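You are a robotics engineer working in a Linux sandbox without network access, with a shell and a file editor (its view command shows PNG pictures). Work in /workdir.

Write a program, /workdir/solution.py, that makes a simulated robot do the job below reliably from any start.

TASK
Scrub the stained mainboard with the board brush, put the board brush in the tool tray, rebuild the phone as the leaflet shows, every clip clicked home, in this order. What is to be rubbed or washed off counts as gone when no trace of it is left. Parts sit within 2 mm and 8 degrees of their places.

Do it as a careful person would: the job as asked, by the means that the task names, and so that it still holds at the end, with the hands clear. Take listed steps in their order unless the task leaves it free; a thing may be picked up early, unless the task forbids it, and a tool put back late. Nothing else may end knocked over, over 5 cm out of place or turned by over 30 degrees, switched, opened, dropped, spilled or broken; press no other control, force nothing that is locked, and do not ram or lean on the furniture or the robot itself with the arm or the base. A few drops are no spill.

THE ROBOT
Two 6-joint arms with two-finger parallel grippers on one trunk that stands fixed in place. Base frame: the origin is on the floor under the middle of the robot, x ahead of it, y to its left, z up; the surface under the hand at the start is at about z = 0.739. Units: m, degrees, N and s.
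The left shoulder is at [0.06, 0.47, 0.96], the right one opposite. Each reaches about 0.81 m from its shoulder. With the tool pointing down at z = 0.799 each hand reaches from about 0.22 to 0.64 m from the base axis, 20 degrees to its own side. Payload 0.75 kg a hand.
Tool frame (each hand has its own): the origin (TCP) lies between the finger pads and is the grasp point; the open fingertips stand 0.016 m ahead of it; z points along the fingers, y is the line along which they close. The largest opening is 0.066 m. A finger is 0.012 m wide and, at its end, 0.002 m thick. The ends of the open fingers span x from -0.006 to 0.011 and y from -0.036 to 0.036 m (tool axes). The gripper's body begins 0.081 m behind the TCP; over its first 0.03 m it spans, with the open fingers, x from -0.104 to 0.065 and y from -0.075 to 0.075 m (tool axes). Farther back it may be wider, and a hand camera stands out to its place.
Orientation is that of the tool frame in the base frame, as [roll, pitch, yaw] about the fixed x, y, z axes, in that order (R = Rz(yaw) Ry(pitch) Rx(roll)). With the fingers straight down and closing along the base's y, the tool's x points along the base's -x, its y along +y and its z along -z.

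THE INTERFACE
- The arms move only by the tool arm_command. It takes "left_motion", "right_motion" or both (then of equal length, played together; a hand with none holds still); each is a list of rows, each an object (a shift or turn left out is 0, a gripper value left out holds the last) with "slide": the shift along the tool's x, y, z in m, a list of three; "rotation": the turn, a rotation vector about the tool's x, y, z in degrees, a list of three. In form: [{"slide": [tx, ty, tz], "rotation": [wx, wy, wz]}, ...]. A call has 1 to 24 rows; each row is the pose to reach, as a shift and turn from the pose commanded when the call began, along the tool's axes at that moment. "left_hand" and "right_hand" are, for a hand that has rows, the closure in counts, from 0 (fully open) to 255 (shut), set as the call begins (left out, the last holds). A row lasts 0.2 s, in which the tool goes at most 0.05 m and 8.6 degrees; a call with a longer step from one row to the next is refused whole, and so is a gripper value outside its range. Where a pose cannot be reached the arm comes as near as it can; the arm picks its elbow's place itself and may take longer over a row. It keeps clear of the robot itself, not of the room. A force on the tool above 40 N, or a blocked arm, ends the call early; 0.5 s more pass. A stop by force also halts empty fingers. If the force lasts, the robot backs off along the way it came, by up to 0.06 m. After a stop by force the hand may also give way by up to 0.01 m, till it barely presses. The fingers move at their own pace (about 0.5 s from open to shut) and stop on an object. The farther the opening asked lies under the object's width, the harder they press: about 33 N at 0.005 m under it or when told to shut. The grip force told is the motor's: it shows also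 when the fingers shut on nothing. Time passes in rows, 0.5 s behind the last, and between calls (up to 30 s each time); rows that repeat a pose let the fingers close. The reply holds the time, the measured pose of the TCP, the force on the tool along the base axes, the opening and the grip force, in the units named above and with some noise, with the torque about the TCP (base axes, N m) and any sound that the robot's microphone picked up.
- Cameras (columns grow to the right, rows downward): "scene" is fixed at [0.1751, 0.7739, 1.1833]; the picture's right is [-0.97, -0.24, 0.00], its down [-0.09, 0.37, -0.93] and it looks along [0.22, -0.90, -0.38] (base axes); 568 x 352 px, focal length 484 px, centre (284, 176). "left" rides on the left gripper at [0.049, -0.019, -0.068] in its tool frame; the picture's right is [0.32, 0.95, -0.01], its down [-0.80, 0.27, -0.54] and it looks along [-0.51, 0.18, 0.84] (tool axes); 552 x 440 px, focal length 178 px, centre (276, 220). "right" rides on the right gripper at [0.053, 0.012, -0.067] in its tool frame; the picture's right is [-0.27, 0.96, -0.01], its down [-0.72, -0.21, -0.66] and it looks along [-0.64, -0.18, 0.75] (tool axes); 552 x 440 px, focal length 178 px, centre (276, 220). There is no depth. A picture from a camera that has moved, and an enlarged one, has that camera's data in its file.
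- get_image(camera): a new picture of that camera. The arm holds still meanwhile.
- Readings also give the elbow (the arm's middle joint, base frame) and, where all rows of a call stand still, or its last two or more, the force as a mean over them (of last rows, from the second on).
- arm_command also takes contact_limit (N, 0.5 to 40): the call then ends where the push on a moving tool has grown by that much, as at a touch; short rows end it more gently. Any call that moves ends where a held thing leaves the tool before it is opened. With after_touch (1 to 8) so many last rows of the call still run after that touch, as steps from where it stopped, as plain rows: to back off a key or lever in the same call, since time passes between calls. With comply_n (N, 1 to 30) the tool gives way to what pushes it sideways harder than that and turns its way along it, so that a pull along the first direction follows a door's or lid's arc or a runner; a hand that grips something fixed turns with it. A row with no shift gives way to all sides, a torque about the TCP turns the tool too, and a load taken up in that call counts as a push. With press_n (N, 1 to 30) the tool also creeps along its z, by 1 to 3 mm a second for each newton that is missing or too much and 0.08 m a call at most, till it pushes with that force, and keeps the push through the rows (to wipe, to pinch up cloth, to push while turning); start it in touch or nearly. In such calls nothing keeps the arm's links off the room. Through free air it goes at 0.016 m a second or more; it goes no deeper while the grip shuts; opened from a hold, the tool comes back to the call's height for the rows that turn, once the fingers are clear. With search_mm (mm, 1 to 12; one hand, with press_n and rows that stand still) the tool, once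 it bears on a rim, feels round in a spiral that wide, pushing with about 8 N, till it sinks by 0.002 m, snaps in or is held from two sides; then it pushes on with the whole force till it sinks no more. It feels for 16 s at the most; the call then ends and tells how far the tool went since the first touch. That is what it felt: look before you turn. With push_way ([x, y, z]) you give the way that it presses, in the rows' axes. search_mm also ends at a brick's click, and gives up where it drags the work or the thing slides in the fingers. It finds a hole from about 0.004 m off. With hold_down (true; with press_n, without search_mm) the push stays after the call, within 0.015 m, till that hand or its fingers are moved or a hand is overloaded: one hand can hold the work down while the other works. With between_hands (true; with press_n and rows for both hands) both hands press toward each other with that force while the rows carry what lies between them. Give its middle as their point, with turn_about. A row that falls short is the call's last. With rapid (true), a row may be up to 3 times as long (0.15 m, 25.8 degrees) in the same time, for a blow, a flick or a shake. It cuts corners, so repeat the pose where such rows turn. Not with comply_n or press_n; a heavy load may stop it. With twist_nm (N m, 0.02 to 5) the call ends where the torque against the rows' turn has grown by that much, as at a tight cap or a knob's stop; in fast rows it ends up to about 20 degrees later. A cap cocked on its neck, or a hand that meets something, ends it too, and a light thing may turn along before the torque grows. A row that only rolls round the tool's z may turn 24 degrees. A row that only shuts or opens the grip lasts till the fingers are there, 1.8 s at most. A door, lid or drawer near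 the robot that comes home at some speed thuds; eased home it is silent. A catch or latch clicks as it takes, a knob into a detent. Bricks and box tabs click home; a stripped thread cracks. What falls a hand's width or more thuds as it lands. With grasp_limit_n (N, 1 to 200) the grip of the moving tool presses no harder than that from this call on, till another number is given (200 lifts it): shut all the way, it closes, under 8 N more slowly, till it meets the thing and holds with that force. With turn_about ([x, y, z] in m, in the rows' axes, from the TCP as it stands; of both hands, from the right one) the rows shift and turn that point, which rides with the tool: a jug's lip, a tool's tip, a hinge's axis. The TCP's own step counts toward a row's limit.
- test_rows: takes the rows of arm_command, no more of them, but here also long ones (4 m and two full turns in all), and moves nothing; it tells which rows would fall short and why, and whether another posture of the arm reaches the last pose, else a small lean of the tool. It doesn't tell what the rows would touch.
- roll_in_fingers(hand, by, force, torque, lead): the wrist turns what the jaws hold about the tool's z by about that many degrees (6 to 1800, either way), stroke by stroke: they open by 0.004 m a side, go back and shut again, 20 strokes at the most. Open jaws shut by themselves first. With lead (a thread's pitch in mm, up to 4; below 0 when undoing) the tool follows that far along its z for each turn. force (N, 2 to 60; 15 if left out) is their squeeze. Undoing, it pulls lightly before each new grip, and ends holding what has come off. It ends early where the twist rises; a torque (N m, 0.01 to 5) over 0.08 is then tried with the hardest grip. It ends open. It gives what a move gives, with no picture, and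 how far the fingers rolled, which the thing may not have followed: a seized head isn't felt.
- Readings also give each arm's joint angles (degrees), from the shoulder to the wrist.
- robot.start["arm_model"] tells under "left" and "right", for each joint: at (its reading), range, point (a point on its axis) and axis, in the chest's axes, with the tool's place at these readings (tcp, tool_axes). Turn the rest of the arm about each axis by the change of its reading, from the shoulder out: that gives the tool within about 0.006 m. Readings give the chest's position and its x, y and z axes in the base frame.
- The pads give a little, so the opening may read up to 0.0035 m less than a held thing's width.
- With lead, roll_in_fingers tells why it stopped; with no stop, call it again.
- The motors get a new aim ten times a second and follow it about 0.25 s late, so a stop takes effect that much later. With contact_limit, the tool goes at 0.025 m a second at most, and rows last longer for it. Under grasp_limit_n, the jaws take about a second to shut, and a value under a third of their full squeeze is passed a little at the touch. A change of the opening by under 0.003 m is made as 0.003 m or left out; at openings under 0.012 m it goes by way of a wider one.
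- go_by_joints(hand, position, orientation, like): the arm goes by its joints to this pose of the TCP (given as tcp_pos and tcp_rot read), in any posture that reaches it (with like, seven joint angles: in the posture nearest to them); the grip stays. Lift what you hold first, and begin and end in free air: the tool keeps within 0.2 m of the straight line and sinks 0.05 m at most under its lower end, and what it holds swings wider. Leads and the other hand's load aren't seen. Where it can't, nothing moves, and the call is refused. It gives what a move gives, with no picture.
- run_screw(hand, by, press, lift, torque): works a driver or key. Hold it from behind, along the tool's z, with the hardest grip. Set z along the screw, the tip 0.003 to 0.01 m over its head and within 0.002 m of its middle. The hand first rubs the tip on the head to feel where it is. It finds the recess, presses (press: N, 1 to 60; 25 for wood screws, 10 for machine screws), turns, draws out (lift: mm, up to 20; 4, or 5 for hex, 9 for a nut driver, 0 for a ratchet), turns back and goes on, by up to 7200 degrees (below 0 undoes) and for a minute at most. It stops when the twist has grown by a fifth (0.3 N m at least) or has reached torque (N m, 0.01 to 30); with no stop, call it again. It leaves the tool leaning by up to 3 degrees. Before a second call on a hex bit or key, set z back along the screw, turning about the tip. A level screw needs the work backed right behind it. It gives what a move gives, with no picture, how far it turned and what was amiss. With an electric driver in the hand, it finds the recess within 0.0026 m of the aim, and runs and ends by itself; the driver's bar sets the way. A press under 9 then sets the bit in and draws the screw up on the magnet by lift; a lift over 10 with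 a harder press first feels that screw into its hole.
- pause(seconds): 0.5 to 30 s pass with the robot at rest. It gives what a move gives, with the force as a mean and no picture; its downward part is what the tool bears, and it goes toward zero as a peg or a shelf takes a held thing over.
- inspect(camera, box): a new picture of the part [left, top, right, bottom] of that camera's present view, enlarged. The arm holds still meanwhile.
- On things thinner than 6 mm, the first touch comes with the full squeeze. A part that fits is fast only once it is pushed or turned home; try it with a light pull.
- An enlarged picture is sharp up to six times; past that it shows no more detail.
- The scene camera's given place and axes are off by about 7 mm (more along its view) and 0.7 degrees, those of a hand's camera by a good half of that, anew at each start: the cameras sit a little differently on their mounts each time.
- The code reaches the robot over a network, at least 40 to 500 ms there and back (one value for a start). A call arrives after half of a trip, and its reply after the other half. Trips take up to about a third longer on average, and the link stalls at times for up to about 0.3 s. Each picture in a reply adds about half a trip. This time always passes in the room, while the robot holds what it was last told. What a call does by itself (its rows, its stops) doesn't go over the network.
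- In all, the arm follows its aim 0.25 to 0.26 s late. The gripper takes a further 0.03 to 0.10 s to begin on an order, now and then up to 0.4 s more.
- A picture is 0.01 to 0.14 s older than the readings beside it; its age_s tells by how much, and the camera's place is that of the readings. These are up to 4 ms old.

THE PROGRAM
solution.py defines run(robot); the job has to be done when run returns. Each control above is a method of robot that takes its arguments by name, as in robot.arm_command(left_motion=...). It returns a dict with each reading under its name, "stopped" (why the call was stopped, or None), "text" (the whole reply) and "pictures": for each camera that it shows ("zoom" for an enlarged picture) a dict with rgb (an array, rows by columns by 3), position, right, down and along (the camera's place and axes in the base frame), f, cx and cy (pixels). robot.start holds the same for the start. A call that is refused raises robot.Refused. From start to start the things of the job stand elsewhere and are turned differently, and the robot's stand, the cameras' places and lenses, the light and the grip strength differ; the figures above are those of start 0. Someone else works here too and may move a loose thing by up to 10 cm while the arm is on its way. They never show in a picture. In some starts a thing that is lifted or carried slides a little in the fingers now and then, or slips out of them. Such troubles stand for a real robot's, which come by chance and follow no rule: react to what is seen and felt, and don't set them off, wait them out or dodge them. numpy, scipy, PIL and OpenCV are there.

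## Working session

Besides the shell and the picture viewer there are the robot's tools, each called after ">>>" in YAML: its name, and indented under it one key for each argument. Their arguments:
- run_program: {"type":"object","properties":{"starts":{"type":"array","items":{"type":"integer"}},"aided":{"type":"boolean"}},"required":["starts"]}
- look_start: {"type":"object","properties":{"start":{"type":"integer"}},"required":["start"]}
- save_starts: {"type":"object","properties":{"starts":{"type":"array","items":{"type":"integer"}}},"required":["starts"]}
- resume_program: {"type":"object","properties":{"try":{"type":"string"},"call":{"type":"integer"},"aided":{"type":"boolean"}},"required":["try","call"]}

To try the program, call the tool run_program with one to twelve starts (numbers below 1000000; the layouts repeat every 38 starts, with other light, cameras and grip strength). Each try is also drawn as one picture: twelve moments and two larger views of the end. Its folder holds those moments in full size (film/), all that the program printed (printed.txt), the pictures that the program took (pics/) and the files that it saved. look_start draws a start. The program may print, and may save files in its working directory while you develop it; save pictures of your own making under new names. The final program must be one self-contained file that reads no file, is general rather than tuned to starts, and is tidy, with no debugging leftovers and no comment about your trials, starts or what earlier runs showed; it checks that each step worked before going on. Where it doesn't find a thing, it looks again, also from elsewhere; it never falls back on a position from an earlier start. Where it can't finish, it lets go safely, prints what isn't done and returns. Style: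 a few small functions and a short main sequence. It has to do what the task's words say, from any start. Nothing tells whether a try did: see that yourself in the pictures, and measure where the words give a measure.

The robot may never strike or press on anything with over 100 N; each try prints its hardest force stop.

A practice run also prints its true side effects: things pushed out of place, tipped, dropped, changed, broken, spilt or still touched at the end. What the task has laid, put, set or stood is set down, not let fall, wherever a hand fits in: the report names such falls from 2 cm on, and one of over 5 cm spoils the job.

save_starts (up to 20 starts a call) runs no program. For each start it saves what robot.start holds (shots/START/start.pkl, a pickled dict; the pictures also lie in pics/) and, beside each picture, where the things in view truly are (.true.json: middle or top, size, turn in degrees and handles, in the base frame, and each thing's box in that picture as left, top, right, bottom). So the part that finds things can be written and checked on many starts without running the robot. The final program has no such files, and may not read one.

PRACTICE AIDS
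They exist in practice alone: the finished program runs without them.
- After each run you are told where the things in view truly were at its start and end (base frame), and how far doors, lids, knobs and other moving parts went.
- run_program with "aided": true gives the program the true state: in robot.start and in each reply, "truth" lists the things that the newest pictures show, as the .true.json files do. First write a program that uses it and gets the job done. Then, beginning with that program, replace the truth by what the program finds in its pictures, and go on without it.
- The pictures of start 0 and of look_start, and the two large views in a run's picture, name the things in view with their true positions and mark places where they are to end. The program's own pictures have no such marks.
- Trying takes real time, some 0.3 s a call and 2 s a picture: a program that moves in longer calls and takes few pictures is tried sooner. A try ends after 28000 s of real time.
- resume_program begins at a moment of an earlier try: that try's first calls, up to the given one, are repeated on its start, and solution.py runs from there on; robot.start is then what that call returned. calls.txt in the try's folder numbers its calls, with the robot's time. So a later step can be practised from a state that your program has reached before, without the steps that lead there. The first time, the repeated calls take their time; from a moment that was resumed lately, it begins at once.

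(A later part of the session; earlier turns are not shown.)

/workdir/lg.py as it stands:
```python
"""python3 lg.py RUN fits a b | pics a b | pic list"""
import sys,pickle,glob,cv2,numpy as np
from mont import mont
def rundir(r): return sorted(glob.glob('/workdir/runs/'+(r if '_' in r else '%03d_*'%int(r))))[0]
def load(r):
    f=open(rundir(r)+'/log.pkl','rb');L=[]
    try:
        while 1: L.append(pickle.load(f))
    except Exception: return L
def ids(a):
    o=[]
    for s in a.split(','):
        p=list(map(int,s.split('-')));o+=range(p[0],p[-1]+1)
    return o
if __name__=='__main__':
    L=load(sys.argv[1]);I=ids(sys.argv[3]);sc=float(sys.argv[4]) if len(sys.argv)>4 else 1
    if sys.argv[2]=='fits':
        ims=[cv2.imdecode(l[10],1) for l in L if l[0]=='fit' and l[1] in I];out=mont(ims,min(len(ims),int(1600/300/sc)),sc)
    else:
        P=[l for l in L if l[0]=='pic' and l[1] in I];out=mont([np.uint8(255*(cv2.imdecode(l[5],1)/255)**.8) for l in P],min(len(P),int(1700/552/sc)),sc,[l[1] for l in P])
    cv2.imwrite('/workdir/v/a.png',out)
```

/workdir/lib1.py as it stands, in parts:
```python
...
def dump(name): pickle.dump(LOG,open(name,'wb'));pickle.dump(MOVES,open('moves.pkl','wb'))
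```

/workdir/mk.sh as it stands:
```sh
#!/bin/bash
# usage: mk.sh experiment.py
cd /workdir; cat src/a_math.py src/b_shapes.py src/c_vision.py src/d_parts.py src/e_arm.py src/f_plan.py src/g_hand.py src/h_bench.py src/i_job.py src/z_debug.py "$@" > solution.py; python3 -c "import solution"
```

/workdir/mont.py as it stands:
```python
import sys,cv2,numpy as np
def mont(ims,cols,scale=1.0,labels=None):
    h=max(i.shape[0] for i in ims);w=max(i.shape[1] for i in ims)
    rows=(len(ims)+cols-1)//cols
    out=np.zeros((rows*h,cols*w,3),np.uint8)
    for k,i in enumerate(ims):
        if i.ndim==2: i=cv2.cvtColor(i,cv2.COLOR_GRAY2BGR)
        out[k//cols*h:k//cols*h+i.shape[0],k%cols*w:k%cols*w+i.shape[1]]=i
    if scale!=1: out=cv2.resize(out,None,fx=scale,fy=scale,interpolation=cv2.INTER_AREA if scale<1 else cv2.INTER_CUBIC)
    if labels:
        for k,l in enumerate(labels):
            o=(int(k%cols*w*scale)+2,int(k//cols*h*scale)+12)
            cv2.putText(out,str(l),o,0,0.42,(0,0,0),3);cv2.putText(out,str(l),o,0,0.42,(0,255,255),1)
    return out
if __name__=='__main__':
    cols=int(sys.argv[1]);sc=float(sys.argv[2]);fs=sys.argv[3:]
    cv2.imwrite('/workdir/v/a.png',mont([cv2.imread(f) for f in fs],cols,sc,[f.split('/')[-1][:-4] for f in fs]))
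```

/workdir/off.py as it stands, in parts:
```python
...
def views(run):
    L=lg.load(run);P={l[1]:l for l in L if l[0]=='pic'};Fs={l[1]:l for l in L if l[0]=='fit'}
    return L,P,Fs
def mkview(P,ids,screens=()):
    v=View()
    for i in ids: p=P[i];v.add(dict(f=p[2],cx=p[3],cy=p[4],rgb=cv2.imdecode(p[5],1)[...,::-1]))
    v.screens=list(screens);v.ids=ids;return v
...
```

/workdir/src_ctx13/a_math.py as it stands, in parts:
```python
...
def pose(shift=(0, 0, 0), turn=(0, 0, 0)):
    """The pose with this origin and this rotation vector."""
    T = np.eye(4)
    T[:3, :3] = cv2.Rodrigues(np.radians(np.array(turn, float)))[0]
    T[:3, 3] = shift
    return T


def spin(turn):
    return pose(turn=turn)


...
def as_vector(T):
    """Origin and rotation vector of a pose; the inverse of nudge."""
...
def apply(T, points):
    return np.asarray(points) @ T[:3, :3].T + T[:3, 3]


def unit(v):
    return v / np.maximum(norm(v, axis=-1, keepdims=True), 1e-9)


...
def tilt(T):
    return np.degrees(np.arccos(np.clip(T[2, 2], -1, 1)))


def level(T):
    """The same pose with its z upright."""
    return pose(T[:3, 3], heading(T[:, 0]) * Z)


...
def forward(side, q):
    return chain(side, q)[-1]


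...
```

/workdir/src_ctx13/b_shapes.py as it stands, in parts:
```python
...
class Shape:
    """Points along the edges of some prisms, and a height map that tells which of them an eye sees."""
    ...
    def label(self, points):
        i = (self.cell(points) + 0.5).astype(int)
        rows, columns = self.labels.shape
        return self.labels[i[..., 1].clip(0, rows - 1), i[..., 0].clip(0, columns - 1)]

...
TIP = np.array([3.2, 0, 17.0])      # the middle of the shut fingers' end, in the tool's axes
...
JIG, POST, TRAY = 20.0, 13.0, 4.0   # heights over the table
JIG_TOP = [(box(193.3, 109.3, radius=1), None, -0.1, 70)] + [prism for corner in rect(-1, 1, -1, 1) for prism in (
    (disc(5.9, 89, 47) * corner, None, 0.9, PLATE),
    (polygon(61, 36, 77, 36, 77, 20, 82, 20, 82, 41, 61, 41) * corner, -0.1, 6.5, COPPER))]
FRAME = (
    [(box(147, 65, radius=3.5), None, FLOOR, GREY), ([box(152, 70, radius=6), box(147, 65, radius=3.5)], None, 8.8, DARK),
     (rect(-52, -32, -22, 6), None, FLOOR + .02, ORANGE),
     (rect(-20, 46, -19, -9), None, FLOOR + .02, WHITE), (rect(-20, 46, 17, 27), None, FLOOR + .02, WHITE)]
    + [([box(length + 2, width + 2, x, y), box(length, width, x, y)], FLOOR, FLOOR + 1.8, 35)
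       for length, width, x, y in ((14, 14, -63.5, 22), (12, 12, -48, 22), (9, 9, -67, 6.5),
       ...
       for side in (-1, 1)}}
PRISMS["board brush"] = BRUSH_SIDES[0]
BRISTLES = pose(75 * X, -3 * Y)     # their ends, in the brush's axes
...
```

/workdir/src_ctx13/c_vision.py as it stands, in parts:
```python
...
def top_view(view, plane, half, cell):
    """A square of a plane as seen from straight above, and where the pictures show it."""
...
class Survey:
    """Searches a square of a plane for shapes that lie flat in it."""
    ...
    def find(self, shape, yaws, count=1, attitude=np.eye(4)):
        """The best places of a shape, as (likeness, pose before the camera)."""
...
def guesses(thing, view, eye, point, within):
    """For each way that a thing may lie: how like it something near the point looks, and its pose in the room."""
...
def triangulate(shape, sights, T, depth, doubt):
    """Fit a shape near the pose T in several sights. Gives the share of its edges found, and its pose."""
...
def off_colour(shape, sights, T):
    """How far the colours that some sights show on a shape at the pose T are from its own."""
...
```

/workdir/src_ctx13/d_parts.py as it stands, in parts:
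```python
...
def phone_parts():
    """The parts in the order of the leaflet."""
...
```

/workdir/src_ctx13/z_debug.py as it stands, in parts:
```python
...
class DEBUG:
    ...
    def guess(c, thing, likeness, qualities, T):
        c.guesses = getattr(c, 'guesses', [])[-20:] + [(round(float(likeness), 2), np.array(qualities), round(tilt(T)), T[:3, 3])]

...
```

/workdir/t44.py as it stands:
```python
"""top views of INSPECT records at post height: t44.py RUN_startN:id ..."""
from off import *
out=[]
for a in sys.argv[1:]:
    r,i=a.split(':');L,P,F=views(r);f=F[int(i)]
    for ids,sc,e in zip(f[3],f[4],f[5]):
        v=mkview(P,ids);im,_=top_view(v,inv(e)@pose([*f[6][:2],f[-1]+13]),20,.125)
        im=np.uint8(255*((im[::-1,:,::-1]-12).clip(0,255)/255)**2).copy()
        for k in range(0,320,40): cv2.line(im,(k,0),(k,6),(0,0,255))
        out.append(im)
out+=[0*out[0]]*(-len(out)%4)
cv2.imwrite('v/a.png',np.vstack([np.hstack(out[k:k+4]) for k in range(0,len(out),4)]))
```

View /workdir/v/a.png

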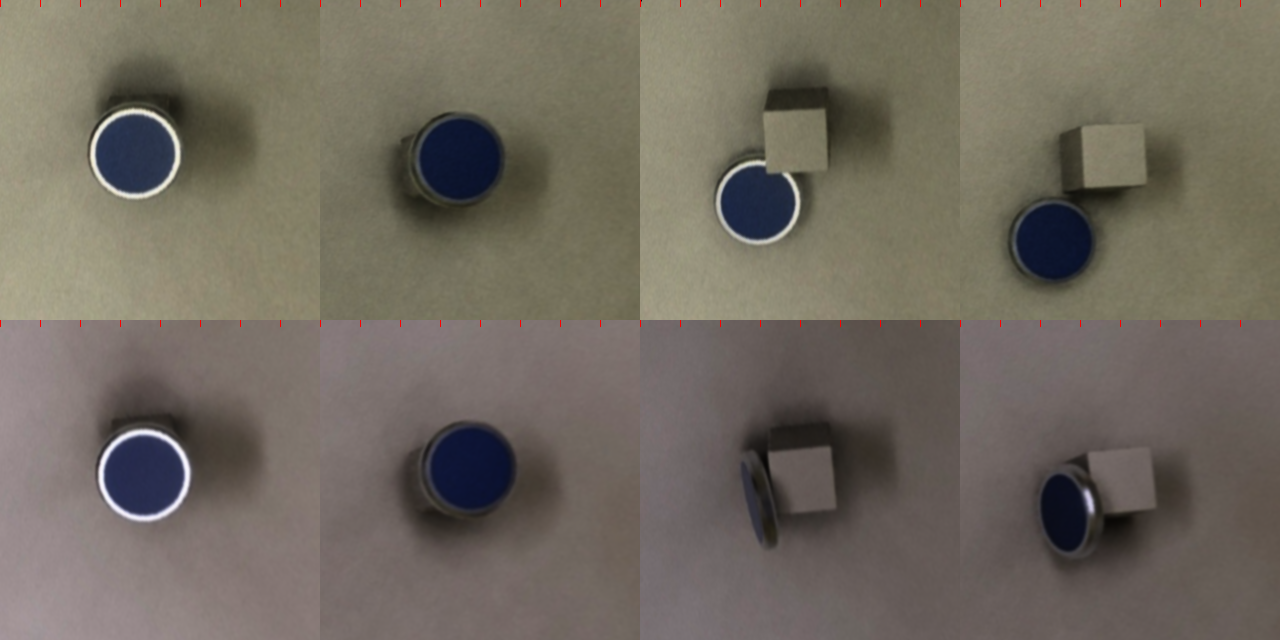

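```bash
cd /workdir; cat > t45.py <<'E'
"""dataset of close INSPECT records of small parts -> insp.pkl"""
from off import *
import re,pickle
D=[]
for d in sorted(sum([glob.glob('runs/%s*'%r) for r in sys.argv[1].split(',')],[])):
    L,P,F=views(d[5:])
    for l in open(d+'/log.txt'):
        m=re.search(r'INSPECT (\d+) (.*?) h(\d+) score (\S+) like (\S+) \[(.*?)\] off (\S+) tilt (\S+) yaw (\S+)(?: true \[(.*?)\] (\S+) (\S+))?',l)
        if not m or int(m[3])>70 : continue
        f=F[int(m[1])]
        if len(f)<16: print(d,'short');break
        t,tp,pp,table=f[-4:]
        if t is None: continue
        def tpo(t): return pose(np.r_[t['centre'][:2],t['foot_top_z'][0]]*1000,t['yaw']*Z)
        rel=apply(inv(tpo(tp)),np.array(t['centre'])*1000);c=apply(level(pp),rel)
        D.append(dict(key='%s:%s'%(d[5:],m[1]),name=f[2],pics={i:P[i] for ids in f[3] for i in ids},ids=f[3],screens=f[4],eyes=f[5],point=f[6],T=f[7],score=f[8],truth=t,rel=rel,centre=c,phone=pp,table=table))
pickle.dump(D,open('insp.pkl','wb'));print(len(D))
for k,e in enumerate(D):
    off=norm((e['centre']-e['point'])[:2]);inph=abs(e['rel'][0])<76 and abs(e['rel'][1])<35
    if off<25 and (e['truth']['tilt']>5 or inph or e['score']<1.2): print(k,e['key'][9:],e['name'][:8],'s%.2f'%e['score'],'tilt',round(tilt(e['T'])),e['truth']['tilt'],'err %.0f'%norm((e['centre']-e['T'][:3,3])[:2]),'IN' if inph else '',e['rel'].round())
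E
timeout 120 python3 -u t45.py 040,041
```

```text
runs/040_start112 short
runs/040_start76 short
runs/040_start77 short
runs/040_start79 short
runs/040_start80 short
runs/040_start81 short
runs/040_start86 short
runs/040_start87 short
runs/040_start89 short
runs/040_start90 short
runs/040_start96 short
runs/040_start97 short
86
1 1053:51 camera b s1.37 tilt 7 7 err 1 IN [56. 22.  6.]
2 1053:56 camera b s1.43 tilt 7 7 err 2 IN [56. 22.  6.]
3 1053:61 camera b s1.42 tilt 6 7 err 1 IN [56. 22.  6.]
12 1053:88 camera b s0.94 tilt 148 14 err 8 IN [-7. 12. 21.]
23 1056:26 selfie c s1.54 tilt 178 180 err 1  [-122.   18.  -17.]
24 1056:32 selfie c s1.56 tilt 179 180 err 1  [ -92. -122.  -17.]
25 1056:38 selfie c s1.26 tilt 91 90 err 2  [-162. -229.  -16.]
27 1056:51 selfie c s0.96 tilt 67 0 err 3 IN [-68.   7.   7.]
28 1056:52 selfie c s0.95 tilt 69 0 err 6 IN [-68.   7.   7.]
29 1056:57 selfie c s0.80 tilt 3 0 err 5 IN [-67.   7.   7.]
32 1056:61 selfie c s0.99 tilt 113 0 err 22 IN [-67.   7.   7.]
38 1056:73 selfie c s0.94 tilt 69 0 err 6 IN [-67.   7.   7.]
40 1056:82 fingerpr s1.43 tilt 0 0 err 0 IN [-51. -12.   4.]
41 1056:87 fingerpr s1.48 tilt 1 0 err 1 IN [-49.  -9.   4.]
42 1056:94 fingerpr s1.34 tilt 0 0 err 1 IN [-40.  -2.   4.]
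43 1056:101 fingerpr s1.15 tilt 79 180 err 25 IN [-36. -10.   4.]
54 1058:104 fingerpr s0.94 tilt 38 0 err 2  [ -69. -186.   -6.]
64 1058:121 fingerpr s1.10 tilt 77 0 err 5  [ -69. -186.   -6.]
66 1058:128 coin mot s1.19 tilt 18 0 err 6  [-132. -136.   -6.]
77 129:167 camera b s1.60 tilt 1 0 err 0 IN [-56.  22.  12.]
```

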